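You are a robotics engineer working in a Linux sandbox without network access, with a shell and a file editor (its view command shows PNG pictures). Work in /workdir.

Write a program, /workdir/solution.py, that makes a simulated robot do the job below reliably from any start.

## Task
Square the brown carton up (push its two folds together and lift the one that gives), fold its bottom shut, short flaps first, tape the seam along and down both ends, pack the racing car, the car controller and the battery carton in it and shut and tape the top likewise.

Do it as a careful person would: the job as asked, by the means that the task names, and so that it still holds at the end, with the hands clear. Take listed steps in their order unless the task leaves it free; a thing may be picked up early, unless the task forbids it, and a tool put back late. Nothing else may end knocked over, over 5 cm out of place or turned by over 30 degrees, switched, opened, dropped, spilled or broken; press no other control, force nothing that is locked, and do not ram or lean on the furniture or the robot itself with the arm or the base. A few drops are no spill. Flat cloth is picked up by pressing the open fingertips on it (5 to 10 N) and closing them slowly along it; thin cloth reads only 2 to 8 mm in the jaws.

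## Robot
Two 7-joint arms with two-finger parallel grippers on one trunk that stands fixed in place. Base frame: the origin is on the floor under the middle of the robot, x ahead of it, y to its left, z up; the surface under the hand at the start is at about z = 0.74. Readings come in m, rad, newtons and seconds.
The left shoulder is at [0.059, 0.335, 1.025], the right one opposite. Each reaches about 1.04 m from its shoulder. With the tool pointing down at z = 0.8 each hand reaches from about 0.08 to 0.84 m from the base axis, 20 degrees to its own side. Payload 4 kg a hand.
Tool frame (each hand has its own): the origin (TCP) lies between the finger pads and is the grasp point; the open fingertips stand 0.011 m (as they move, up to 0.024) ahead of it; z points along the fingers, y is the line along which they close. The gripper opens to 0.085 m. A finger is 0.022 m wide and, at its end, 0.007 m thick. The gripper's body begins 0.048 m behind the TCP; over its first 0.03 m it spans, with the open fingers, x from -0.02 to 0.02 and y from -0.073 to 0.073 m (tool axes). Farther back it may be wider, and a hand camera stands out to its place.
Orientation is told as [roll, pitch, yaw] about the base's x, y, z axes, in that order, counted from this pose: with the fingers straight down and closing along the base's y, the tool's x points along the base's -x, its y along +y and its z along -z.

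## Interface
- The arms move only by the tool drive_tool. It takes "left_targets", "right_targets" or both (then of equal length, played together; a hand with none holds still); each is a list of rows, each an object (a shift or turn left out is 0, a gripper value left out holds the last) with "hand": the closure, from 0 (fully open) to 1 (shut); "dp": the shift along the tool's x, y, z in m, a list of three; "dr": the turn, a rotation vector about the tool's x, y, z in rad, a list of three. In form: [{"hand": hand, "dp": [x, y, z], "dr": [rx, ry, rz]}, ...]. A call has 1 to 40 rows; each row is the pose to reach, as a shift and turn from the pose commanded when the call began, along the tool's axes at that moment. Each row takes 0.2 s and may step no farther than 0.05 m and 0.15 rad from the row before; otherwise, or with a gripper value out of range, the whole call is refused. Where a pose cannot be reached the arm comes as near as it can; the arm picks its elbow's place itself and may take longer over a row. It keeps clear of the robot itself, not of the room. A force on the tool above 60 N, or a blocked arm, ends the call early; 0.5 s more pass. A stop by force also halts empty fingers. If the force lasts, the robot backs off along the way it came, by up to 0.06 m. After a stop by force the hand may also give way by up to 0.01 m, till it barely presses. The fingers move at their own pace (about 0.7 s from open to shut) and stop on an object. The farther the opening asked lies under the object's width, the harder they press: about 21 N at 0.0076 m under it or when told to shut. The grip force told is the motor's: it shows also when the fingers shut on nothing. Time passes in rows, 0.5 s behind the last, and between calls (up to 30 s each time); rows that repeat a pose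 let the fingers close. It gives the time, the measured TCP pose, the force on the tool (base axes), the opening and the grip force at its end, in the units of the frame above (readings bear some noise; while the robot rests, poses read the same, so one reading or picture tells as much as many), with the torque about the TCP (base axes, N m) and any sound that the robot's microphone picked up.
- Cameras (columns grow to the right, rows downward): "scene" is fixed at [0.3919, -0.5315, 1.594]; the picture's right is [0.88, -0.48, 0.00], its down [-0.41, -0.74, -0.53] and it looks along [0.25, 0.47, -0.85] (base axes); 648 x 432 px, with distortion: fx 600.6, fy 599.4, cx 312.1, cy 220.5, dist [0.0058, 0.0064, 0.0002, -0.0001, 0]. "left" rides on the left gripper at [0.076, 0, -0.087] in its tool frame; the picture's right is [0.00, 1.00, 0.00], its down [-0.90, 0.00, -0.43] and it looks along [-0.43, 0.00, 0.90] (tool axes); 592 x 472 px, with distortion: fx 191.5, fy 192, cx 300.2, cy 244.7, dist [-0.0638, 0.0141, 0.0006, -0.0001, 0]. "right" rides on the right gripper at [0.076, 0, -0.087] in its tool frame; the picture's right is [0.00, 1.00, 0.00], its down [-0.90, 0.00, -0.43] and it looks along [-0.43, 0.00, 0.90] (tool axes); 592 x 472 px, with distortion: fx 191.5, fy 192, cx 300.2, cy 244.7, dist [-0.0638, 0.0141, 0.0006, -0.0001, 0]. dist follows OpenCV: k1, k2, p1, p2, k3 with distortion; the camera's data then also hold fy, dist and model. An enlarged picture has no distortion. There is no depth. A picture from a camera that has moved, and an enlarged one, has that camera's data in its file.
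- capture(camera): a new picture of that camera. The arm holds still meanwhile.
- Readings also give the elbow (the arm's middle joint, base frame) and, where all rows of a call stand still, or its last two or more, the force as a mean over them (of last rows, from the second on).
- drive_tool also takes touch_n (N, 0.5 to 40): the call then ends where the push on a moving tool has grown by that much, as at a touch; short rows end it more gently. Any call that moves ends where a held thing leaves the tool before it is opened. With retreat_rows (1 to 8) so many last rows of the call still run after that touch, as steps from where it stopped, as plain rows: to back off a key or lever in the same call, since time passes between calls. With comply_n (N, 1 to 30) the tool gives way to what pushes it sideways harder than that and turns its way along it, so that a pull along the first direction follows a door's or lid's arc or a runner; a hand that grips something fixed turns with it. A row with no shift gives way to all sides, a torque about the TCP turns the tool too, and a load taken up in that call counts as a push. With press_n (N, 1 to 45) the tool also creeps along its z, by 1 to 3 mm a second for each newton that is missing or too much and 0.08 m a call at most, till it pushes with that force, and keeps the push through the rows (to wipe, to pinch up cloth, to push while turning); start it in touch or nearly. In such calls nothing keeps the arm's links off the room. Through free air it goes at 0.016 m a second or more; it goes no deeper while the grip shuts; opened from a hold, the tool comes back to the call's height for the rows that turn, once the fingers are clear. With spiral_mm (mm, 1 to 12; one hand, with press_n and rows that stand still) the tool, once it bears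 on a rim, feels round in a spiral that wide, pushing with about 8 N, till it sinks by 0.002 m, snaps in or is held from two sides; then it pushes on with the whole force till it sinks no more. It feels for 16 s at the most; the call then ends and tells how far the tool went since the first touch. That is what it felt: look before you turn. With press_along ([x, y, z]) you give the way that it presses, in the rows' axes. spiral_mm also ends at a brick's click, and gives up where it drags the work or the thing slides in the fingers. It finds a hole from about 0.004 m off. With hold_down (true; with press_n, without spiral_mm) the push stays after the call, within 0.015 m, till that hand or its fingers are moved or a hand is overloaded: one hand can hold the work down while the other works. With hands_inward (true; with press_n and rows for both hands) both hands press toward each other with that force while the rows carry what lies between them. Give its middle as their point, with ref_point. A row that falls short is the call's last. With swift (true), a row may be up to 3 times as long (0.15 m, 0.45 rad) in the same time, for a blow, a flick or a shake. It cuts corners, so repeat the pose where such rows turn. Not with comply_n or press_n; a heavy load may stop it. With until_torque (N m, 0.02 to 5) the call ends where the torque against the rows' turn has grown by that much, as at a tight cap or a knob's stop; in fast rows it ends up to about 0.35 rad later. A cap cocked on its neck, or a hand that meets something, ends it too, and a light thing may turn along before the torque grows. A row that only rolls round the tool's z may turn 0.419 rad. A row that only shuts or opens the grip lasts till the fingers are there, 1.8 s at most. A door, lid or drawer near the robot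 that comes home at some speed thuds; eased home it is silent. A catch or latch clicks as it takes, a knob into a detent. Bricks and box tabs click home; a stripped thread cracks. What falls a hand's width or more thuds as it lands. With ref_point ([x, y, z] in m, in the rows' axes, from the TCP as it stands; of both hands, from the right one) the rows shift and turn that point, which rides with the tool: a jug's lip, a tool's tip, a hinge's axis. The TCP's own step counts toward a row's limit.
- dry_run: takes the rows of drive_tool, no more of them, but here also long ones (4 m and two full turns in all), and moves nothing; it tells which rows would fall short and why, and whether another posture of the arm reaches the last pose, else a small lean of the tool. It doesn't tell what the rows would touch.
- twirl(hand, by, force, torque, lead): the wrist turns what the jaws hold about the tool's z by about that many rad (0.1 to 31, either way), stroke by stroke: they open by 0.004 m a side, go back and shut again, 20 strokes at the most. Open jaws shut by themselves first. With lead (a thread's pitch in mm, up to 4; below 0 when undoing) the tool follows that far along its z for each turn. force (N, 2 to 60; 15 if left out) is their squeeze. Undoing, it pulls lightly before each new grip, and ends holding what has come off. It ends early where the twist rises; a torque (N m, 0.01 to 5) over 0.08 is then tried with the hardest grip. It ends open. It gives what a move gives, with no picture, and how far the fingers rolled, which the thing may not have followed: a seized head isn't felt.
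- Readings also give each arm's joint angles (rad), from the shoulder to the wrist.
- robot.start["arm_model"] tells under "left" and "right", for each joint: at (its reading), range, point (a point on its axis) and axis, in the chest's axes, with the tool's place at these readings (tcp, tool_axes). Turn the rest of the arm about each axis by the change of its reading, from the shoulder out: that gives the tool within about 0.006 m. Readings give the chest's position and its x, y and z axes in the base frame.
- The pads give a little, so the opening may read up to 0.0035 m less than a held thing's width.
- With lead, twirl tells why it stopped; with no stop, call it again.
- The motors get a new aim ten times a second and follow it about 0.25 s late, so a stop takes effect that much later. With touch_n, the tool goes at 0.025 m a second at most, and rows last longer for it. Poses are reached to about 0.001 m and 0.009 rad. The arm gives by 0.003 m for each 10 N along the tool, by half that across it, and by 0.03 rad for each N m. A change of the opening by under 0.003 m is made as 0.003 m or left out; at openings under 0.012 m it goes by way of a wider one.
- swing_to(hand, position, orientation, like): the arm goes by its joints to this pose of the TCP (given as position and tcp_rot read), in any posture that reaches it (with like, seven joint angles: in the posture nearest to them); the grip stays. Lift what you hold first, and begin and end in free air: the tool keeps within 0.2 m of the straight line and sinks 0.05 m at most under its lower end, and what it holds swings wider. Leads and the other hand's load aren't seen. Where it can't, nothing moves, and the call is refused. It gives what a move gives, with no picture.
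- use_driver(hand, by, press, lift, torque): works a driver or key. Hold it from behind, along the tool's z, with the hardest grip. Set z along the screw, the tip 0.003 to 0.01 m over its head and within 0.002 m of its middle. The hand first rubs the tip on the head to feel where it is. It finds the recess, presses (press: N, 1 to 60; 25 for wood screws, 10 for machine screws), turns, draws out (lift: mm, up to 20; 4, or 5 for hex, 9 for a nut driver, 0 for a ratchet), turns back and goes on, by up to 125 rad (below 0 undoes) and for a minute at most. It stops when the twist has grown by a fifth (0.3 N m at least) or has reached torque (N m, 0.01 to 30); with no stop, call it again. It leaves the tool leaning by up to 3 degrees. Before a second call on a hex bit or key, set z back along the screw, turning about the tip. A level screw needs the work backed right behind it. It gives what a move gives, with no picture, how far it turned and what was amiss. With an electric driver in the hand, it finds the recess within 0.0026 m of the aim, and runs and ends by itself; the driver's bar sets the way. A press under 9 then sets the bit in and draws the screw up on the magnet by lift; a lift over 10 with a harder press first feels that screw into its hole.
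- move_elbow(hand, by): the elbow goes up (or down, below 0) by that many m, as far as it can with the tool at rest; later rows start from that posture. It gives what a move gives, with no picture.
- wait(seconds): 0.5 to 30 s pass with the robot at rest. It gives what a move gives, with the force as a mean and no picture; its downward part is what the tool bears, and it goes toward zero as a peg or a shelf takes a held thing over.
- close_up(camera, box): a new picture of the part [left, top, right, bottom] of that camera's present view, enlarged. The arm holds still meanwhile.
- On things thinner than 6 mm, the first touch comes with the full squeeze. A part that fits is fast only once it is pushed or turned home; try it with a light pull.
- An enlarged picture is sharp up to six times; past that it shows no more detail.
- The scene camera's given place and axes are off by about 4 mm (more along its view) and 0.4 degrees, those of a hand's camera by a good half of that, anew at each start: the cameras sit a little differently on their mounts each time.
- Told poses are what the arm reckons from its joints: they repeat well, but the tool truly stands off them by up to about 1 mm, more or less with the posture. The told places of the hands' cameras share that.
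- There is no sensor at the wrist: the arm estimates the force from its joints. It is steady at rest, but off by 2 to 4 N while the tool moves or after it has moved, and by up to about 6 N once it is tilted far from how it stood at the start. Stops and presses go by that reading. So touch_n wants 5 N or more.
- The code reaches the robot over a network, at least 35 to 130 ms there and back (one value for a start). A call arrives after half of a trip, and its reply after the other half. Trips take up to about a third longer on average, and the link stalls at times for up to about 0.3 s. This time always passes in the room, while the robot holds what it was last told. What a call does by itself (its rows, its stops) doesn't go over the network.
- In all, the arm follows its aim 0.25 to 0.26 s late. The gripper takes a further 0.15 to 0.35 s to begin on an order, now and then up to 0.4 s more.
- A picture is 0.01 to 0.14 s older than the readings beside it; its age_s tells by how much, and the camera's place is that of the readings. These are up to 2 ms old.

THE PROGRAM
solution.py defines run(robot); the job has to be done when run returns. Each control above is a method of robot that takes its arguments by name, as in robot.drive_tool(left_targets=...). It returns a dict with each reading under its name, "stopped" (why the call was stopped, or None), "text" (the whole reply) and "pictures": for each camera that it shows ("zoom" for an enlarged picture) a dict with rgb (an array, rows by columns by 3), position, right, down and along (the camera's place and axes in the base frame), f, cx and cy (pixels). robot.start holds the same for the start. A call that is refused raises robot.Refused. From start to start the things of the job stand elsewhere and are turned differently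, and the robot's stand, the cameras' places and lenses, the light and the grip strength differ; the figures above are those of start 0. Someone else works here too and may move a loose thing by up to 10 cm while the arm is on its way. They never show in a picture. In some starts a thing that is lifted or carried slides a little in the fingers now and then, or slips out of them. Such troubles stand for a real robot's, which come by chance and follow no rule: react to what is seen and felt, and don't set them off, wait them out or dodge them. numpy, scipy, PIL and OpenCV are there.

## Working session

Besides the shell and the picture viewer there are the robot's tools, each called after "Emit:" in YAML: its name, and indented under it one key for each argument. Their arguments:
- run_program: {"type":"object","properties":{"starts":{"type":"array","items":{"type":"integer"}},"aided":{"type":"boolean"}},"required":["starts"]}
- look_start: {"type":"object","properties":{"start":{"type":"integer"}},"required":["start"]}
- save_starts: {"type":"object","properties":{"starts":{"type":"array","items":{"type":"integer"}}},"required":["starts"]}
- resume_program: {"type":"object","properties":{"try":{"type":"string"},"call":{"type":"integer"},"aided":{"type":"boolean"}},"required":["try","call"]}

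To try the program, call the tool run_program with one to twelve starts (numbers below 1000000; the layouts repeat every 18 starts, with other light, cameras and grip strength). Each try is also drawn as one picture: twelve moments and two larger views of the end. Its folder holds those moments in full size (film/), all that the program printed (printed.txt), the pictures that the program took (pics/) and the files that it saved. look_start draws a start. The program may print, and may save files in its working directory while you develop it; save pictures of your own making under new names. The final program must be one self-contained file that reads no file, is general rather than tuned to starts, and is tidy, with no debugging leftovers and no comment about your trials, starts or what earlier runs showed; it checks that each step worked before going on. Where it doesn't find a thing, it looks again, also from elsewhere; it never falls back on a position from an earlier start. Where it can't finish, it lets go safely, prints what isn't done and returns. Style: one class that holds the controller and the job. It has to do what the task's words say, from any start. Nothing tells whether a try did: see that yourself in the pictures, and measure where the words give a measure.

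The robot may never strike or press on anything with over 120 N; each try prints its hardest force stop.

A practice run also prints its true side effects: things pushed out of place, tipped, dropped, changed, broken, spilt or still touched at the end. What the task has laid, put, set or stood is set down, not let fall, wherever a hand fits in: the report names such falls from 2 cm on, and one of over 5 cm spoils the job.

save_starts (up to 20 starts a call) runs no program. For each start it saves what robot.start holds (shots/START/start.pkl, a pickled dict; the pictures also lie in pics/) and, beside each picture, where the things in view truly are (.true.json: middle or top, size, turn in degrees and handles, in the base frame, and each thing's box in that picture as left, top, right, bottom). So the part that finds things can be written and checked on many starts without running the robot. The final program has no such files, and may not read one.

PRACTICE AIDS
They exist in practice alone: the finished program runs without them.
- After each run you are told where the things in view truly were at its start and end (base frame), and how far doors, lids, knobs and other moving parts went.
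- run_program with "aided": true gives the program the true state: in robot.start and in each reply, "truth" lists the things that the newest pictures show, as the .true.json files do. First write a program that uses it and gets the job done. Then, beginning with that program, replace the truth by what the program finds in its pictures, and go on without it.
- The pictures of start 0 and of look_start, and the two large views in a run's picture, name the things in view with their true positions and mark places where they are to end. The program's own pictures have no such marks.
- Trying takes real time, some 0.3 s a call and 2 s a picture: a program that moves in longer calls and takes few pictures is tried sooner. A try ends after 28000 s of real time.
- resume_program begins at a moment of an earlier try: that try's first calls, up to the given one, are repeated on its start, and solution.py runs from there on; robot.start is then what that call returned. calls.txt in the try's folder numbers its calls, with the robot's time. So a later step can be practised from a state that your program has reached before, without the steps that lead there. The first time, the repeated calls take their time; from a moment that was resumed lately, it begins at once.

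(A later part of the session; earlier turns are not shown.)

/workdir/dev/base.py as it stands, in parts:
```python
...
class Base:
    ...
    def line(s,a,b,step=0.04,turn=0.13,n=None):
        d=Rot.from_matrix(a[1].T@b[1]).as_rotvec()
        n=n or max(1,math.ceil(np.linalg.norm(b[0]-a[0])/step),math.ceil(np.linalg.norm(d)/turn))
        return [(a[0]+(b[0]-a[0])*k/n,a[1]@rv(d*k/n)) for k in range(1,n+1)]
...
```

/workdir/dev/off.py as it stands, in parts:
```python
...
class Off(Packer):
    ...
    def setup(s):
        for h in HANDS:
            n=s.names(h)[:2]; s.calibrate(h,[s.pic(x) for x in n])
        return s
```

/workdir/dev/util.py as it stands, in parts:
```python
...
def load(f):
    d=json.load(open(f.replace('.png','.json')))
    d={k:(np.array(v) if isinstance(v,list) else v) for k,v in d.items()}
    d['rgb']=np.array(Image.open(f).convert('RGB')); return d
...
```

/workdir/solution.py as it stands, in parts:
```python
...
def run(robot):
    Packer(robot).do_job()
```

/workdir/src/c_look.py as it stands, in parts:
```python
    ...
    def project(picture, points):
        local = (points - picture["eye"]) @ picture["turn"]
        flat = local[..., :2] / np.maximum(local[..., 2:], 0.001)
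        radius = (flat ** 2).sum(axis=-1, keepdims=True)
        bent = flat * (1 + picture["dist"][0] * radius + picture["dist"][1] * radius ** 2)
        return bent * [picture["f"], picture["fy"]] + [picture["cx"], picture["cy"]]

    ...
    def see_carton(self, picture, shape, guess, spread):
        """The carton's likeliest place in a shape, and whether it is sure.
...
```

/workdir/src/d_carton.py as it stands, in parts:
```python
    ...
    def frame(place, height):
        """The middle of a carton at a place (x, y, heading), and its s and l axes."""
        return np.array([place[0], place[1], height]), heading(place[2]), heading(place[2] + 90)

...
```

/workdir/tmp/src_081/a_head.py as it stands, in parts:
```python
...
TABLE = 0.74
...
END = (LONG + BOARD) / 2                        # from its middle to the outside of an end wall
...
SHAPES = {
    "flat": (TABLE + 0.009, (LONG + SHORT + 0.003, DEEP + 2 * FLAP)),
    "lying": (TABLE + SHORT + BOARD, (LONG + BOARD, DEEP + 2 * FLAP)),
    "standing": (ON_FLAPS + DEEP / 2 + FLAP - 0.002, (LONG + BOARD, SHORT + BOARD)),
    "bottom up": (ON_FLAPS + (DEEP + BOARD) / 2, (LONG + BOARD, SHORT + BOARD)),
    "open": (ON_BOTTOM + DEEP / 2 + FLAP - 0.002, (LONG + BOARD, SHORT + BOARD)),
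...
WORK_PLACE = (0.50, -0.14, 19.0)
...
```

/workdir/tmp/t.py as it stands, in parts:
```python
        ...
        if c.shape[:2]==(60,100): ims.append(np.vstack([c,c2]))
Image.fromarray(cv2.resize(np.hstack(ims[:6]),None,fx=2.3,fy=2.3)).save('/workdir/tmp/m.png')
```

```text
truly, at the start (base frame, m): brown carton middle [0.619, -0.157, 0.742], turned -102.0 degrees; racing car middle [0.516, 0.039, 0.758], turned -170.0 degrees; brown carton inside top [0.575, -0.148, 0.828], turned -102.0 degrees; car controller middle [0.652, 0.092, 0.756], turned 15.0 degrees; battery carton middle [0.813, 0.122, 0.766], turned 119.0 degrees; spoiler middle [0.615, 0.255, 0.771], turned -90.0 degrees; brown carton back bottom flap middle [0.491, -0.304, 0.752], turned to 0.0 degrees (shut 90.0, open 0.0); brown carton right bottom flap middle [0.488, -0.339, 0.745], turned to -0.0 degrees (shut 90.0, open 0.0); brown carton back wall middle [0.583, -0.323, 0.752], turned to 178.0 degrees (shut 90.0, open 0.0); lamp bar middle [0.57, 0.328, 0.76], turned -90.0 degrees; brown carton right wall middle [0.576, -0.358, 0.745], turned to 2.0 degrees (shut 90.0, open 0.0); aerial tube middle [0.65, 0.385, 0.818], turned -90.0 degrees; bumper middle [0.57, 0.392, 0.762], turned -90.0 degrees; brown carton front bottom flap middle [0.527, -0.138, 0.742], turned to 0.0 degrees (shut 90.0, open 0.0); brown carton back top flap middle [0.675, -0.343, 0.752], turned to 0.0 degrees (shut 90.0, open 0.0); brown carton right top flap middle [0.664, -0.376, 0.745], turned to -0.0 degrees (shut 90.0, open 0.0)
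truly, at the end (base frame, m): brown carton middle [0.475, -0.063, 0.792], turned 19.0 degrees; spoiler middle [0.615, 0.255, 0.771], turned -90.0 degrees; red tape gun middle [0.521, -0.525, 0.769], turned -4.0 degrees; lamp bar middle [0.57, 0.328, 0.76], turned -90.0 degrees; aerial tube middle [0.65, 0.385, 0.818], turned -90.0 degrees; bumper middle [0.57, 0.392, 0.762], turned -90.0 degrees; bumper middle [0.57, 0.442, 0.762], turned -90.0 degrees; brown carton back top flap middle [0.515, -0.187, 0.843], turned to 90.3 degrees (shut 90.0, open 0.0); brown carton back wall middle [0.53, -0.228, 0.792], turned to 89.0 degrees (shut 90.0, open 0.0); brown carton left top flap middle [0.428, -0.172, 0.839], turned to 90.0 degrees (shut 90.0, open 0.0); truck body middle [0.743, 0.335, 0.784], turned -90.0 degrees; brown carton front top flap middle [0.489, -0.104, 0.843], turned to 90.3 degrees (shut 90.0, open 0.0); brown carton left wall middle [0.387, -0.186, 0.792], turned to 91.0 degrees (shut 90.0, open 0.0); brown carton right top flap middle [0.576, -0.118, 0.839], turned to 90.0 degrees (shut 90.0, open 0.0)
truly, parts that move: brown carton back bottom flap turns from 90 (shut) to 0 (open) degrees: 0 at the start, -1.4 to 90.3 on the way, 90 at the end; brown carton right bottom flap turns from 90 (shut) to 0 (open) degrees: -0 at the start, -0 to 91.5 on the way, 89.7 at the end; brown carton back wall turns from 90 (shut) to 0 (open) degrees: 178 at the start, 46.1 to 178 on the way, 89 at the end; brown carton right wall turns from 90 (shut) to 0 (open) degrees: 2 at the start, 2 to 133.9 on the way, 91 at the end; brown carton front bottom flap turns from 90 (shut) to 0 (open) degrees: 0 at the start, -1.5 to 90.3 on the way, 90 at the end; brown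 carton back top flap turns from 90 (shut) to 0 (open) degrees: 0 at the start, -1 to 90.3 on the way, 90.3 at the end; brown carton right top flap turns from 90 (shut) to 0 (open) degrees: -0 at the start, -0 to 90.1 on the way, 90 at the end; brown carton front top flap turns from 90 (shut) to 0 (open) degrees: 0 at the start, -1.8 to 90.3 on the way, 90.3 at the end
The carton is packed and taped.

start 77: the program ran to its end; ended at 704 s after 333 calls; force stops 0; side effects: none; picture: runs/083_start77/film.png
truly, at the start (base frame, m): brown carton middle [0.627, -0.228, 0.742], turned -94.0 degrees; racing car middle [0.44, -0.079, 0.758], turned -80.0 degrees; brown carton inside top [0.583, -0.225, 0.828], turned -94.0 degrees; car controller middle [0.681, 0.005, 0.756], turned -133.0 degrees; battery carton middle [0.808, -0.051, 0.766], turned -20.0 degrees; brown carton back bottom flap middle [0.522, -0.391, 0.752], turned to 0.0 degrees (shut 90.0, open 0.0); brown carton right bottom flap middle [0.524, -0.426, 0.745], turned to -0.0 degrees (shut 90.0, open 0.0); brown carton front bottom flap middle [0.533, -0.221, 0.742], turned to 0.0 degrees (shut 90.0, open 0.0); brown carton left bottom flap middle [0.54, -0.187, 0.749], turned to 0.0 degrees (shut 90.0, open 0.0); brown carton back wall middle [0.616, -0.397, 0.752], turned to 178.0 degrees (shut 90.0, open 0.0); spoiler middle [0.665, 0.155, 0.771], turned -90.0 degrees; brown carton right wall middle [0.613, -0.432, 0.745], turned to 2.0 degrees (shut 90.0, open 0.0); lamp bar middle [0.62, 0.228, 0.76], turned -90.0 degrees; brown carton left wall middle [0.629, -0.193, 0.749], turned to 2.0 degrees (shut 90.0, open 0.0); bumper middle [0.62, 0.292, 0.762], turned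 -90.0 degrees; aerial tube middle [0.7, 0.285, 0.818], turned -90.0 degrees
truly, at the end (base frame, m): brown carton middle [0.475, -0.062, 0.792], turned 19.0 degrees; lamp bar middle [0.62, 0.228, 0.76], turned -90.0 degrees; bumper middle [0.62, 0.292, 0.762], turned -90.0 degrees; bumper middle [0.62, 0.342, 0.762], turned -90.0 degrees; aerial tube middle [0.7, 0.285, 0.818], turned -90.0 degrees; spoiler middle [0.665, 0.155, 0.771], turned -90.0 degrees; brown carton back top flap middle [0.517, -0.185, 0.843], turned to 90.3 degrees (shut 90.0, open 0.0); brown carton back wall middle [0.532, -0.226, 0.792], turned to 89.5 degrees (shut 90.0, open 0.0); brown carton left top flap middle [0.429, -0.17, 0.839], turned to 90.0 degrees (shut 90.0, open 0.0); brown carton front top flap middle [0.49, -0.102, 0.843], turned to 90.3 degrees (shut 90.0, open 0.0); brown carton left wall middle [0.389, -0.184, 0.792], turned to 90.5 degrees (shut 90.0, open 0.0); truck body middle [0.793, 0.235, 0.784], turned -90.0 degrees; brown carton right top flap middle [0.577, -0.117, 0.839], turned to 90.0 degrees (shut 90.0, open 0.0)
truly, parts that move: brown carton back bottom flap turns from 90 (shut) to 0 (open) degrees: 0 at the start, -1.4 to 90.3 on the way, 90 at the end; brown carton right bottom flap turns from 90 (shut) to 0 (open) degrees: -0 at the start, -0 to 91.1 on the way, 89.7 at the end; brown carton front bottom flap turns from 90 (shut) to 0 (open) degrees: 0 at the start, -1.5 to 90.3 on the way, 90 at the end; brown carton left bottom flap turns from 90 (shut) to 0 (open) degrees: 0 at the start, 0 to 91.2 on the way, 89.7 at the end; brown carton back wall turns from 90 (shut) to 0 (open) degrees: 178 at the start, 45.6 to 178 on the way, 89.5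 at the end; brown carton right wall turns from 90 (shut) to 0 (open) degrees: 2 at the start, 2 to 134.4 on the way, 90.5 at the end; brown carton left wall turns from 90 (shut) to 0 (open) degrees: 2 at the start, 2 to 134.4 on the way, 90.5 at the end; brown carton right top flap turns from 90 (shut) to 0 (open) degrees: -0 at the start, -0 to 91.3 on the way, 90 at the end
The carton is packed and taped.

start 78: the program ran to its end; ended at 669 s after 324 calls; force stops 0; side effects: none; picture: runs/083_start78/film.png
truly, at the start (base frame, m): brown carton middle [0.485, -0.186, 0.742], turned -138.0 degrees; racing car middle [0.453, 0.103, 0.758], turned 137.0 degrees; brown carton inside top [0.456, -0.152, 0.828], turned -138.0 degrees; car controller middle [0.568, 0.074, 0.756], turned -101.0 degrees; battery carton middle [0.674, 0.051, 0.766], turned -16.0 degrees; brown carton back top flap middle [0.422, -0.369, 0.752], turned to 0.0 degrees (shut 90.0, open 0.0); red tape gun middle [0.545, -0.578, 0.769], turned -7.0 degrees; spoiler middle [0.565, 0.255, 0.771], turned -90.0 degrees; brown carton front top flap middle [0.548, -0.255, 0.742], turned to 0.0 degrees (shut 90.0, open 0.0); brown carton right top flap middle [0.393, -0.389, 0.745], turned to -0.0 degrees (shut 90.0, open 0.0); brown carton left top flap middle [0.572, -0.229, 0.749], turned to 0.0 degrees (shut 90.0, open 0.0); brown carton back wall middle [0.359, -0.299, 0.752], turned to 178.0 degrees (shut 90.0, open 0.0); brown carton right wall middle [0.333, -0.323, 0.745], turned to 2.0 degrees (shut 90.0, open 0.0); lamp bar middle [0.52, 0.328, 0.76], turned -90.0 degrees; brown carton left wall middle [0.512, -0.162, 0.749], turned to 2.0 degrees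 (shut 90.0, open 0.0); aerial tube middle [0.6, 0.385, 0.818], turned -90.0 degrees
truly, at the end (base frame, m): brown carton middle [0.474, -0.061, 0.792], turned 20.0 degrees; spoiler middle [0.565, 0.255, 0.771], turned -90.0 degrees; lamp bar middle [0.52, 0.328, 0.76], turned -90.0 degrees; aerial tube middle [0.6, 0.385, 0.818], turned -90.0 degrees; bumper middle [0.52, 0.392, 0.762], turned -90.0 degrees; red tape gun middle [0.545, -0.577, 0.769], turned -7.0 degrees; bumper middle [0.52, 0.442, 0.762], turned -90.0 degrees; truck body middle [0.693, 0.335, 0.784], turned -90.0 degrees; brown carton back top flap middle [0.517, -0.184, 0.843], turned to 90.3 degrees (shut 90.0, open 0.0); brown carton back wall middle [0.531, -0.225, 0.792], turned to 89.9 degrees (shut 90.0, open 0.0); brown carton left top flap middle [0.428, -0.17, 0.839], turned to 90.0 degrees (shut 90.0, open 0.0); brown carton front top flap middle [0.488, -0.102, 0.843], turned to 90.3 degrees (shut 90.0, open 0.0); brown carton left wall middle [0.388, -0.184, 0.792], turned to 90.1 degrees (shut 90.0, open 0.0); brown carton right top flap middle [0.577, -0.117, 0.839], turned to 90.0 degrees (shut 90.0, open 0.0)
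truly, parts that move: brown carton back top flap turns from 90 (shut) to 0 (open) degrees: 0 at the start, -1.4 to 90.3 on the way, 90.3 at the end; brown carton front top flap turns from 90 (shut) to 0 (open) degrees: 0 at the start, -1.7 to 90.3 on the way, 90.3 at the end; brown carton right top flap turns from 90 (shut) to 0 (open) degrees: -0 at the start, -0 to 90.9 on the way, 90 at the end; brown carton left top flap turns from 90 (shut) to 0 (open) degrees: 0 at the start, 0 to 90.9 on the way, 90 at the end; brown carton back wall turns from 90 (shut) to 0 (open) degrees: 178 at the start, 46.2 to 178 on the way, 89.9 at the end; brown carton right wall turns from 90 (shut) to 0 (open) degrees: 2 at the start, 2 to 133.8 on the way, 90.1 at the end; brown carton left wall turns from 90 (shut) to 0 (open) degrees: 2 at the start, 2 to 133.8 on the way, 90.1 at the end; brown carton back bottom flap turns from 90 (shut) to 0 (open) degrees: 0 at the start, -1.4 to 90.3 on the way, 90 at the end
The carton is packed and taped.

start 79: the program ran to its end; ended at 672 s after 327 calls; force stops 0; side effects: none; picture: runs/083_start79/film.png
truly, at the start (base frame, m): racing car middle [0.557, 0.139, 0.758], turned 8.0 degrees; brown carton inside top [0.525, -0.042, 0.828], turned -139.0 degrees; car controller middle [0.733, 0.003, 0.756], turned 105.0 degrees; battery carton middle [0.844, 0.135, 0.766], turned 151.0 degrees; brown carton back top flap middle [0.487, -0.258, 0.752], turned to 0.0 degrees (shut 90.0, open 0.0); brown carton back wall middle [0.426, -0.187, 0.752], turned to 178.0 degrees (shut 90.0, open 0.0); brown carton right top flap middle [0.458, -0.278, 0.745], turned to -0.0 degrees (shut 90.0, open 0.0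); brown carton right wall middle [0.399, -0.21, 0.745], turned to 2.0 degrees (shut 90.0, open 0.0); brown carton front top flap middle [0.616, -0.147, 0.742], turned to 0.0 degrees (shut 90.0, open 0.0); brown carton left top flap middle [0.64, -0.121, 0.749], turned to 0.0 degrees (shut 90.0, open 0.0); brown carton back bottom flap middle [0.364, -0.116, 0.752], turned to 0.0 degrees (shut 90.0, open 0.0); spoiler middle [0.665, 0.255, 0.771], turned -90.0 degrees; brown carton left wall middle [0.581, -0.053, 0.749], turned to 2.0 degrees (shut 90.0, open 0.0); lamp bar middle [0.62, 0.328, 0.76], turned -90.0 degrees; brown carton right bottom flap middle [0.34, -0.142, 0.745], turned to -0.0 degrees (shut 90.0, open 0.0); brown carton front bottom flap middle [0.493, -0.005, 0.742], turned to 0.0 degrees (shut 90.0, open 0.0)
truly, at the end (base frame, m): brown carton middle [0.474, -0.06, 0.792], turned 19.0 degrees; spoiler middle [0.665, 0.255, 0.771], turned -90.0 degrees; lamp bar middle [0.62, 0.328, 0.76], turned -90.0 degrees; bumper middle [0.62, 0.392, 0.762], turned -90.0 degrees; red tape gun middle [0.618, -0.577, 0.769], turned 9.0 degrees; aerial tube middle [0.7, 0.385, 0.818], turned -90.0 degrees; brown carton back top flap middle [0.513, -0.185, 0.843], turned to 90.2 degrees (shut 90.0, open 0.0); brown carton back wall middle [0.527, -0.225, 0.792], turned to 89.3 degrees (shut 90.0, open 0.0); bumper middle [0.62, 0.442, 0.762], turned -90.0 degrees; brown carton left top flap middle [0.426, -0.168, 0.839], turned to 90.0 degrees (shut 90.0, open 0.0); brown carton front top flap middle [0.488, -0.101, 0.843], turned to 90.3 degrees (shut 90.0, open 0.0); brown carton left wall middle [0.385, -0.181, 0.792], turned to 90.7 degrees (shut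 90.0, open 0.0); brown carton right top flap middle [0.575, -0.117, 0.839], turned to 90.0 degrees (shut 90.0, open 0.0); truck body middle [0.793, 0.335, 0.784], turned -90.0 degrees
truly, parts that move: brown carton back top flap turns from 90 (shut) to 0 (open) degrees: 0 at the start, -1.3 to 90.3 on the way, 90.2 at the end; brown carton back wall turns from 90 (shut) to 0 (open) degrees: 178 at the start, 45.5 to 178 on the way, 89.3 at the end; brown carton right top flap turns from 90 (shut) to 0 (open) degrees: -0 at the start, -0 to 91.2 on the way, 90 at the end; brown carton right wall turns from 90 (shut) to 0 (open) degrees: 2 at the start, 2 to 134.5 on the way, 90.7 at the end; brown carton front top flap turns from 90 (shut) to 0 (open) degrees: 0 at the start, -1.4 to 90.3 on the way, 90.3 at the end; brown carton left top flap turns from 90 (shut) to 0 (open) degrees: 0 at the start, -0.7 to 90.9 on the way, 90 at the end; brown carton back bottom flap turns from 90 (shut) to 0 (open) degrees: 0 at the start, -1.3 to 90.3 on the way, 90 at the end; brown carton left wall turns from 90 (shut) to 0 (open) degrees: 2 at the start, 2 to 134.5 on the way, 90.7 at the end
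The carton is packed and taped.

start 80: the program ran to its end; ended at 700 s after 328 calls; force stops 0; side effects: none; picture: runs/083_start80/film.png
truly, at the start (base frame, m): racing car middle [0.407, 0.065, 0.758], turned 96.0 degrees; brown carton inside top [0.599, -0.01, 0.828], turned -119.0 degrees; car controller middle [0.515, 0.179, 0.756], turned -117.0 degrees; battery carton middle [0.787, 0.203, 0.766], turned -27.0 degrees; brown carton back bottom flap middle [0.474, -0.135, 0.752], turned to 0.0 degrees (shut 90.0, open 0.0); brown carton right bottom flap middle [0.461, -0.168, 0.745], turned to -0.0 degrees (shut 90.0, open 0.0); brown carton back wall middle [0.557, -0.18, 0.752], turned to 178.0 degrees (shut 90.0, open 0.0); spoiler middle [0.615, 0.355, 0.771], turned -90.0 degrees; brown carton right wall middle [0.54, -0.211, 0.745], turned to 2.0 degrees (shut 90.0, open 0.0); lamp bar middle [0.57, 0.428, 0.76], turned -90.0 degrees; brown carton front bottom flap middle [0.556, 0.014, 0.742], turned to 0.0 degrees (shut 90.0, open 0.0); brown carton back top flap middle [0.639, -0.225, 0.752], turned to 0.0 degrees (shut 90.0, open 0.0); brown carton right top flap middle [0.619, -0.254, 0.745], turned to -0.0 degrees (shut 90.0, open 0.0); aerial tube middle [0.65, 0.485, 0.818], turned -90.0 degrees; brown carton left bottom flap middle [0.576, 0.043, 0.749], turned to 0.0 degrees (shut 90.0, open 0.0); bumper middle [0.57, 0.492, 0.762], turned -90.0 degrees
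truly, at the end (base frame, m): brown carton middle [0.475, -0.059, 0.792], turned 19.0 degrees; red tape gun middle [0.539, -0.477, 0.769], turned -13.0 degrees; spoiler middle [0.615, 0.355, 0.771], turned -90.0 degrees; lamp bar middle [0.57, 0.428, 0.76], turned -90.0 degrees; brown carton back top flap middle [0.515, -0.183, 0.843], turned to 90.3 degrees (shut 90.0, open 0.0); brown carton back wall middle [0.529, -0.224, 0.792], turned to 89.3 degrees (shut 90.0, open 0.0); brown carton left top flap middle [0.428, -0.167, 0.839], turned to 90.0 degrees (shut 90.0, open 0.0); aerial tube middle [0.65, 0.485, 0.818], turned -90.0 degrees; brown carton front top flap middle [0.489, -0.1, 0.843], turned to 90.3 degrees (shut 90.0, open 0.0); bumper middle [0.57, 0.492, 0.762], turned -90.0 degrees; brown carton left wall middle [0.387, -0.181, 0.792], turned to 90.7 degrees (shut 90.0, open 0.0); brown carton right top flap middle [0.576, -0.116, 0.839], turned to 90.0 degrees (shut 90.0, open 0.0); bumper middle [0.57, 0.542, 0.762], turned -90.0 degrees; truck body middle [0.743, 0.435, 0.784], turned -90.0 degrees
truly, parts that move: brown carton back bottom flap turns from 90 (shut) to 0 (open) degrees: 0 at the start, -1.4 to 90.3 on the way, 90 at the end; brown carton right bottom flap turns from 90 (shut) to 0 (open) degrees: -0 at the start, -0 to 91.5 on the way, 89.7 at the end; brown carton back wall turns from 90 (shut) to 0 (open) degrees: 178 at the start, 45.9 to 178 on the way, 89.3 at the end; brown carton right wall turns from 90 (shut) to 0 (open) degrees: 2 at the start, 2 to 134.1 on the way, 90.7 at the end; brown carton front bottom flap turns from 90 (shut) to 0 (open) degrees: 0 at the start, -1.4 to 90.3 on the way, 90 at the end; brown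 carton back top flap turns from 90 (shut) to 0 (open) degrees: 0 at the start, -1.5 to 90.3 on the way, 90.3 at the end; brown carton right top flap turns from 90 (shut) to 0 (open) degrees: -0 at the start, -0 to 91.4 on the way, 90 at the end; brown carton left bottom flap turns from 90 (shut) to 0 (open) degrees: 0 at the start, 0 to 91.5 on the way, 89.7 at the end
The carton is packed and taped.

start 81: the program ran to its end; ended at 679 s after 327 calls; force stops 0; side effects: none; picture: runs/083_start81/film.png
truly, at the start (base frame, m): brown carton middle [0.656, -0.205, 0.742], turned -108.0 degrees; racing car middle [0.49, -0.032, 0.758], turned -116.0 degrees; brown carton inside top [0.614, -0.191, 0.828], turned -108.0 degrees; car controller middle [0.821, 0.06, 0.756], turned 111.0 degrees; battery carton middle [0.692, 0.096, 0.766], turned 150.0 degrees; spoiler middle [0.615, 0.205, 0.771], turned -90.0 degrees; brown carton back bottom flap middle [0.513, -0.336, 0.752], turned to 0.0 degrees (shut 90.0, open 0.0); lamp bar middle [0.57, 0.278, 0.76], turned -90.0 degrees; brown carton back wall middle [0.602, -0.366, 0.752], turned to 178.0 degrees (shut 90.0, open 0.0); aerial tube middle [0.65, 0.335, 0.818], turned -90.0 degrees; bumper middle [0.57, 0.342, 0.762], turned -90.0 degrees; red tape gun middle [0.514, -0.572, 0.769], turned -3.0 degrees; brown carton back top flap middle [0.691, -0.396, 0.752], turned to 0.0 degrees (shut 90.0, open 0.0); truck body middle [0.743, 0.285, 0.784], turned -90.0 degrees; bumper middle [0.57, 0.392, 0.762], turned -90.0 degrees; brown carton front bottom flap middle [0.567, -0.175, 0.742], turned to 0.0 degrees (shut 90.0, open 0.0)
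truly, at the end (base frame, m): brown carton middle [0.472, -0.059, 0.792], turned 20.0 degrees; lamp bar middle [0.57, 0.278, 0.76], turned -90.0 degrees; spoiler middle [0.615, 0.205, 0.771], turned -90.0 degrees; red tape gun middle [0.513, -0.572, 0.769], turned -2.0 degrees; bumper middle [0.57, 0.342, 0.762], turned -90.0 degrees; aerial tube middle [0.65, 0.335, 0.818], turned -90.0 degrees; bumper middle [0.57, 0.392, 0.762], turned -90.0 degrees; brown carton back top flap middle [0.513, -0.183, 0.843], turned to 90.3 degrees (shut 90.0, open 0.0); brown carton back wall middle [0.527, -0.223, 0.792], turned to 88.9 degrees (shut 90.0, open 0.0); brown carton left top flap middle [0.426, -0.168, 0.839], turned to 90.0 degrees (shut 90.0, open 0.0); truck body middle [0.743, 0.285, 0.784], turned -90.0 degrees; brown carton front top flap middle [0.487, -0.099, 0.843], turned to 90.3 degrees (shut 90.0, open 0.0); brown carton left wall middle [0.385, -0.182, 0.792], turned to 91.1 degrees (shut 90.0, open 0.0); brown carton right top flap middle [0.574, -0.114, 0.839], turned to 90.0 degrees (shut 90.0, open 0.0)
truly, parts that move: brown carton back bottom flap turns from 90 (shut) to 0 (open) degrees: 0 at the start, -1.4 to 90.3 on the way, 90 at the end; brown carton back wall turns from 90 (shut) to 0 (open) degrees: 178 at the start, 45.9 to 178 on the way, 88.9 at the end; brown carton back top flap turns from 90 (shut) to 0 (open) degrees: 0 at the start, -1.2 to 90.3 on the way, 90.3 at the end; brown carton front bottom flap turns from 90 (shut) to 0 (open) degrees: 0 at the start, -1.5 to 90.3 on the way, 90 at the end; brown carton left wall turns from 90 (shut) to 0 (open) degrees: 2 at the start, 2 to 134.1 on the way, 91.1 at the end; brown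 carton front top flap turns from 90 (shut) to 0 (open) degrees: 0 at the start, -1.5 to 90.3 on the way, 90.3 at the end; brown carton left bottom flap turns from 90 (shut) to 0 (open) degrees: 0 at the start, 0 to 91.5 on the way, 89.7 at the end; brown carton left top flap turns from 90 (shut) to 0 (open) degrees: 0 at the start, 0 to 90.7 on the way, 90 at the end
The carton is packed and taped.
```

```bash
cd /workdir; cat dev/off.py; cat dev/tw.py; ls runs/083_start73 runs/083_start73/pics | tr '\n' ' '; grep -n capture runs/083_start73/calls.txt | tail -25 | cut -c1-120; cat runs/083_start73/pics/$(ls runs/083_start73/pics | grep json | tail -1)
```

```text
"""Offline Packer on the pictures of a run: o=Off(run); p=o.pic('014_left')"""
import sys, json, glob, numpy as np, cv2
from PIL import Image
src="".join(open(f).read() for f in sorted(glob.glob('/workdir/src/[a-g]_*.py')))
exec(src)
class Off(Packer):
    def __init__(s,run):
        s.dir='/workdir/runs/%s/pics/'%run; s.mounts={h:np.zeros(6) for h in HANDS}; s.table_tints={}; s.w=0.0; s.quiet=False; s.leeway=0
    def opening(s,hand): return s.w
    def note(s,tag):
        if not s.quiet: print('  note',tag)
    def raw(s,name):
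        d=json.load(open(s.dir+name+'.json')); d={k:np.array(v) if isinstance(v,list) else v for k,v in d.items()}
        d['rgb']=np.array(Image.open(s.dir+name+'.png').convert('RGB')); return d
    def pic(s,name): return s.developed(name.split('_')[1],s.raw(name))
    def names(s,hand): return sorted(f.split('/')[-1][:-4] for f in glob.glob(s.dir+'*_%s.png'%hand) if '/000_' not in f)
    def setup(s):
        for h in HANDS:
            n=s.names(h)[:2]; s.calibrate(h,[s.pic(x) for x in n])
        return s
from per import *
# tw.py RUN... : rectified end walls from the tape check pictures (last pair of each run, or all with -a)
ims=[]
import glob
for r in [d.split('/')[-1] for a in sys.argv[1:] if a[0]!='-' for d in sorted(glob.glob('/workdir/runs/'+a+'*'))]:
    L=log(r); s=P(); E=[(i,e) for i,e in enumerate(L) if e['tag']=='tape']
    for i,e in (E if '-a' in sys.argv else E[-2:]):
        s.mounts[e['cam']]=e['mount']; s.table_tints[e['cam']]=e['tint']; pic=s.dev(e); (top,S,l),end=e['seam']
        run=np.arange(-0.05,0.11,0.0007)[:,None,None]; ac=np.arange(-0.045,0.045,0.0007)[:,None]
        px=s.project(pic,top+end*(END+run.clip(None,0))*S-run.clip(0)*Z+ac*l).astype(np.float32)
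        im=cv2.remap(pic['rgb'],px,None,cv2.INTER_CUBIC); im=np.clip(im*1.5,0,255).astype(np.uint8)
        for k in range(0,101,20): y=int((k+50)/0.7); cv2.line(im,(0,y),(6,y),(0,255,0),1)
        cv2.putText(im,'%s %s'%(r[-2:],'far' if end>0 else 'near'),(2,12),0,0.4,(0,255,255),1); ims.append(im)
mont(ims,12)
runs/083_start73: calls.txt film film.png pics printed.txt solution.py  runs/083_start73/pics: 000_left.json 000_left.png 000_right.json 000_right.png 000_scene.json 000_scene.png 005_left.json 005_left.png 006_right.json 006_right.png 009_left.json 009_left.png 010_right.json 010_right.png 012_left.json 012_left.png 016_left.json 016_left.png 029_left.json 029_left.png 033_left.json 033_left.png 047_left.json 047_left.png 050_left.json 050_left.png 065_right.json 065_right.png 067_right.json 067_right.png 076_right.json 076_right.png 078_right.json 078_right.png 081_right.json 081_right.png 099_right.json 099_right.png 102_right.json 102_right.png 117_right.json 117_right.png 119_right.json 119_right.png 129_right.json 129_right.png 148_right.json 148_right.png 150_right.json 150_right.png 153_right.json 153_right.png 156_right.json 156_right.png 159_right.json 159_right.png 164_right.json 164_right.png 166_right.json 166_right.png 177_right.json 177_right.png 196_right.json 196_right.png 198_right.json 198_right.png 200_right.json 200_right.png 202_right.json 202_right.png 204_right.json 204_right.png 207_right.json 207_right.png 211_right.json 211_right.png 214_right.json 214_right.png 225_right.json 225_right.png 227_right.json 227_right.png 229_right.json 229_right.png 232_right.json 232_right.png 242_right.json 242_right.png 244_right.json 244_right.png 248_right.json 248_right.png 260_right.json 260_right.png 262_right.json 262_right.png 265_right.json 265_right.png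 268_right.json 268_right.png 273_right.json 273_right.png 279_right.json 279_right.png 281_left.json 281_left.png 283_right.json 283_right.png 286_right.json 286_right.png 302_right.json 302_right.png 304_right.json 304_right.png 306_right.json 306_right.png 308_right.json 308_right.png 311_left.json 311_left.png 314_left.json 314_left.png 328_right.json 328_right.png 330_right.json 330_right.png 332_right.json 332_right.png 336_left.json 336_left.png 339_left.json 339_left.png 352_right.json 352_right.png 354_right.json 354_right.png 357_right.json 357_right.png 360_left.json 360_left.png 363_left.json 363_left.png 377_right.json 377_right.png 379_right.json 379_right.png 381_right.json 381_right.png 383_right.json 383_right.png 400_right.json 400_right.png 402_right.json 402_right.png 404_right.json 404_right.png 407_right.json 407_right.png 410_right.json 410_right.png 415_right.json 415_right.png 417_right.json 417_right.png 427_right.json 427_right.png 438_right.json 438_right.png 446_right.json 446_right.png 448_left.json 448_left.png 450_right.json 450_right.png 285:285 602.3 s capture
287:287 604.5 s capture
290:290 611.5 s capture
293:293 614.2 s capture
306:306 640.0 s capture
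308:308 641.0 s capture
310:310 642.5 s capture
313:313 647.8 s capture
316:316 652.5 s capture
329:329 680.2 s capture
331:331 681.2 s capture
333:333 682.7 s capture
335:335 684.2 s capture
351:351 733.0 s capture
353:353 734.0 s capture
355:355 737.7 s capture
358:358 740.7 s capture
361:361 745.4 s capture
365:365 754.9 s capture
367:367 757.5 s capture
377:377 778.0 s capture
387:387 795.2 s capture
395:395 814.4 s capture
397:397 818.2 s capture
399:399 822.6 s capture
{"position": [0.6942, -0.1017, 0.9944], "right": [-0.9442, -0.3125, -0.1043], "down": [-0.3255, 0.8361, 0.4416], "along": [-0.0508, 0.451, -0.8912], "f": 191.5, "cx": 300.2, "cy": 244.7, "fy": 192.0, "dist": [-0.0638, 0.0141, 0.0006, -0.0001, 0], "model": "radial", "age_s": 0.022}
```

View /workdir/runs/083_start73/film.png

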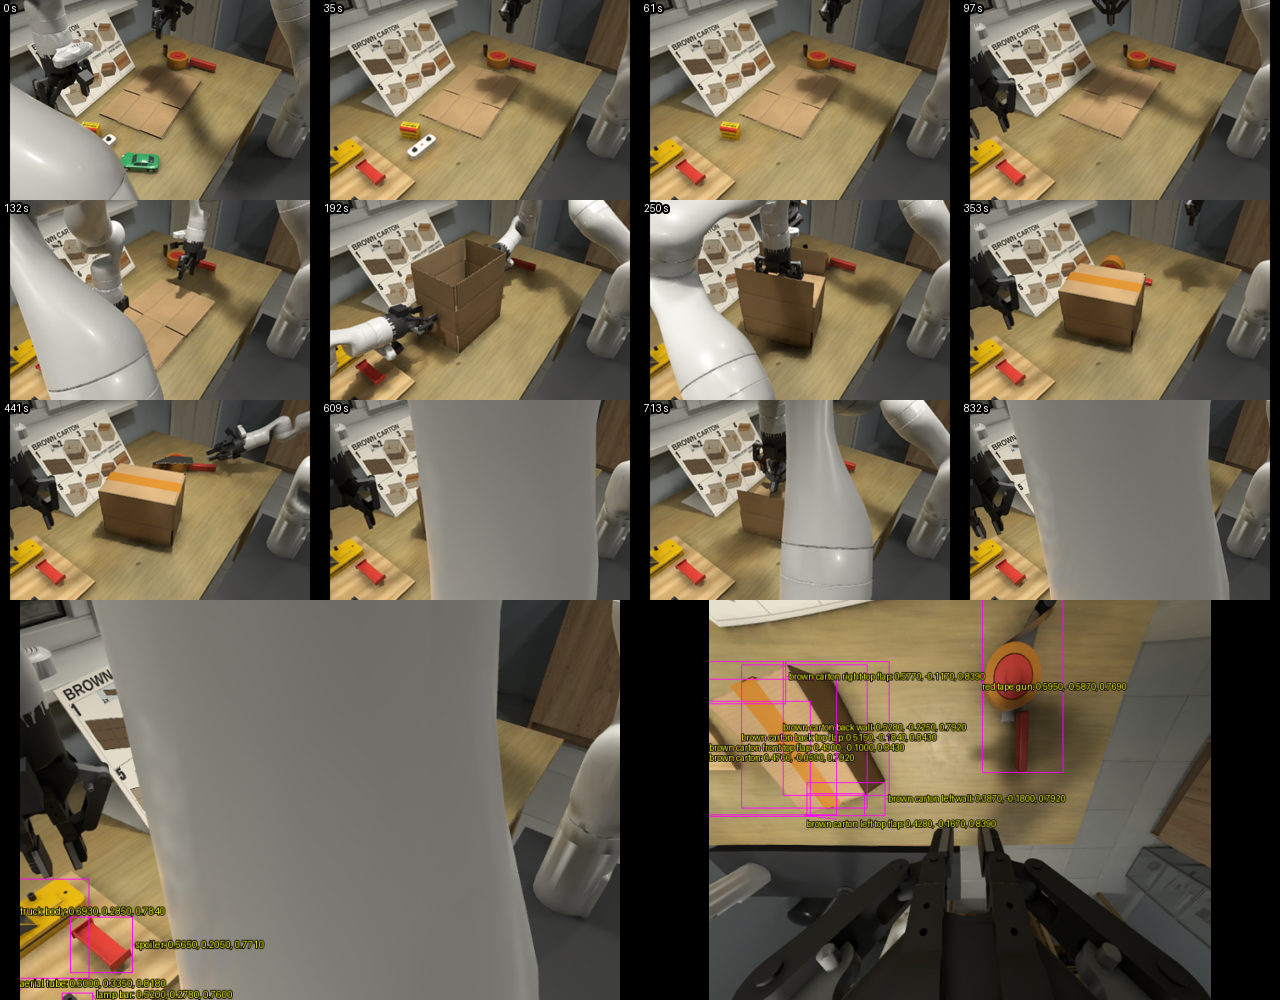

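```bash
cd /workdir; cat > dev/vf.py <<'E'
# vf.py RUNPREFIX : goods inside and rectified tape (whole seam and both end walls) of final-build runs -> tmp/m.png
from off import *
import os
rows=[]
for d in [d for a in sys.argv[1:] for d in sorted(glob.glob('/workdir/runs/'+a+'*'))]:
    r=os.path.basename(d); o=Off(r); o.quiet=True; o.setup()
    names=sorted(o.names('left')+o.names('right')); pos={n:np.array(json.load(open(o.dir+n+'.json'))['position']) for n in names}
    near=[i for i,n in enumerate(names) if 'left' in n and pos[n][0]<0.36 and -0.3<pos[n][1]<-0.15 and pos[n][2]<1.16]
    near=[i for i in near if i-1 not in near]
    cells=[]
    def strip(i,shape):
        place,sure=o.see_carton(o.pic(names[i-1]),shape,WORK_PLACE,16); top,S,l=o.frame(place,SHAPES[shape][0]); parts=[]
        j=next(k for k in range(i,len(names)) if 'right' in names[k])
        for n,end in ((names[j-1],-1),(names[j],1)):
            pic=o.pic(n); run=np.arange(-END,0.10,0.001)[:,None,None]; ac=np.arange(-0.04,0.04,0.001)[:,None]
            px=o.project(pic,top+end*(END+run.clip(None,0))*S-run.clip(0)*Z+ac*l).astype(np.float32)
            im=cv2.remap(pic['rgb'],px,None,cv2.INTER_CUBIC).astype(float); e=int(END*1000)
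            for a in (slice(0,e),slice(e+4,None)): im[a]*=150/np.median(im[a])
            im=im.clip(0,255).astype(np.uint8)
            for k in range(0,101,20): cv2.line(im,(0,e+k),(6,e+k),(0,255,0),1)
            parts.append(im[::-1] if end<0 else im)
        return np.ascontiguousarray(np.vstack(parts).transpose(1,0,2))
    hov=max(i for i,n in enumerate(names) if 'left' in n and pos[n][1]>0.1)
    try:
        b=strip(max(i for i in near if i<hov),'bottom up'); t=strip(near[-1],'shut')
        pic=o.pic(names[hov+2]); m,S,l=o.frame(WORK_PLACE,TABLE+0.035)
        a=np.arange(-0.15,0.15,0.00135)[:,None]; c=np.arange(0.108,-0.108,-0.00135)[:160,None,None]
        g=cv2.remap(pic['rgb'],o.project(pic,m+a*S+c*l).astype(np.float32),None,cv2.INTER_CUBIC); g=np.clip(g*(110/np.median(g)),0,255).astype(np.uint8)
        im=np.hstack([g,np.vstack([b,t])[:160]]); cv2.putText(im,r[9:],(2,14),0,0.5,(0,255,255),2); rows.append(np.pad(im,((0,4),(0,6),(0,0))))
    except Exception as e: print(r,'failed',repr(e))
while len(rows)%2: rows.append(rows[0]*0)
Image.fromarray(np.vstack([np.hstack(rows[i:i+2]) for i in range(0,len(rows),2)])).save('/workdir/tmp/m.png')
E
cd dev; python3 vf.py 083
```

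```text
(no output)
```

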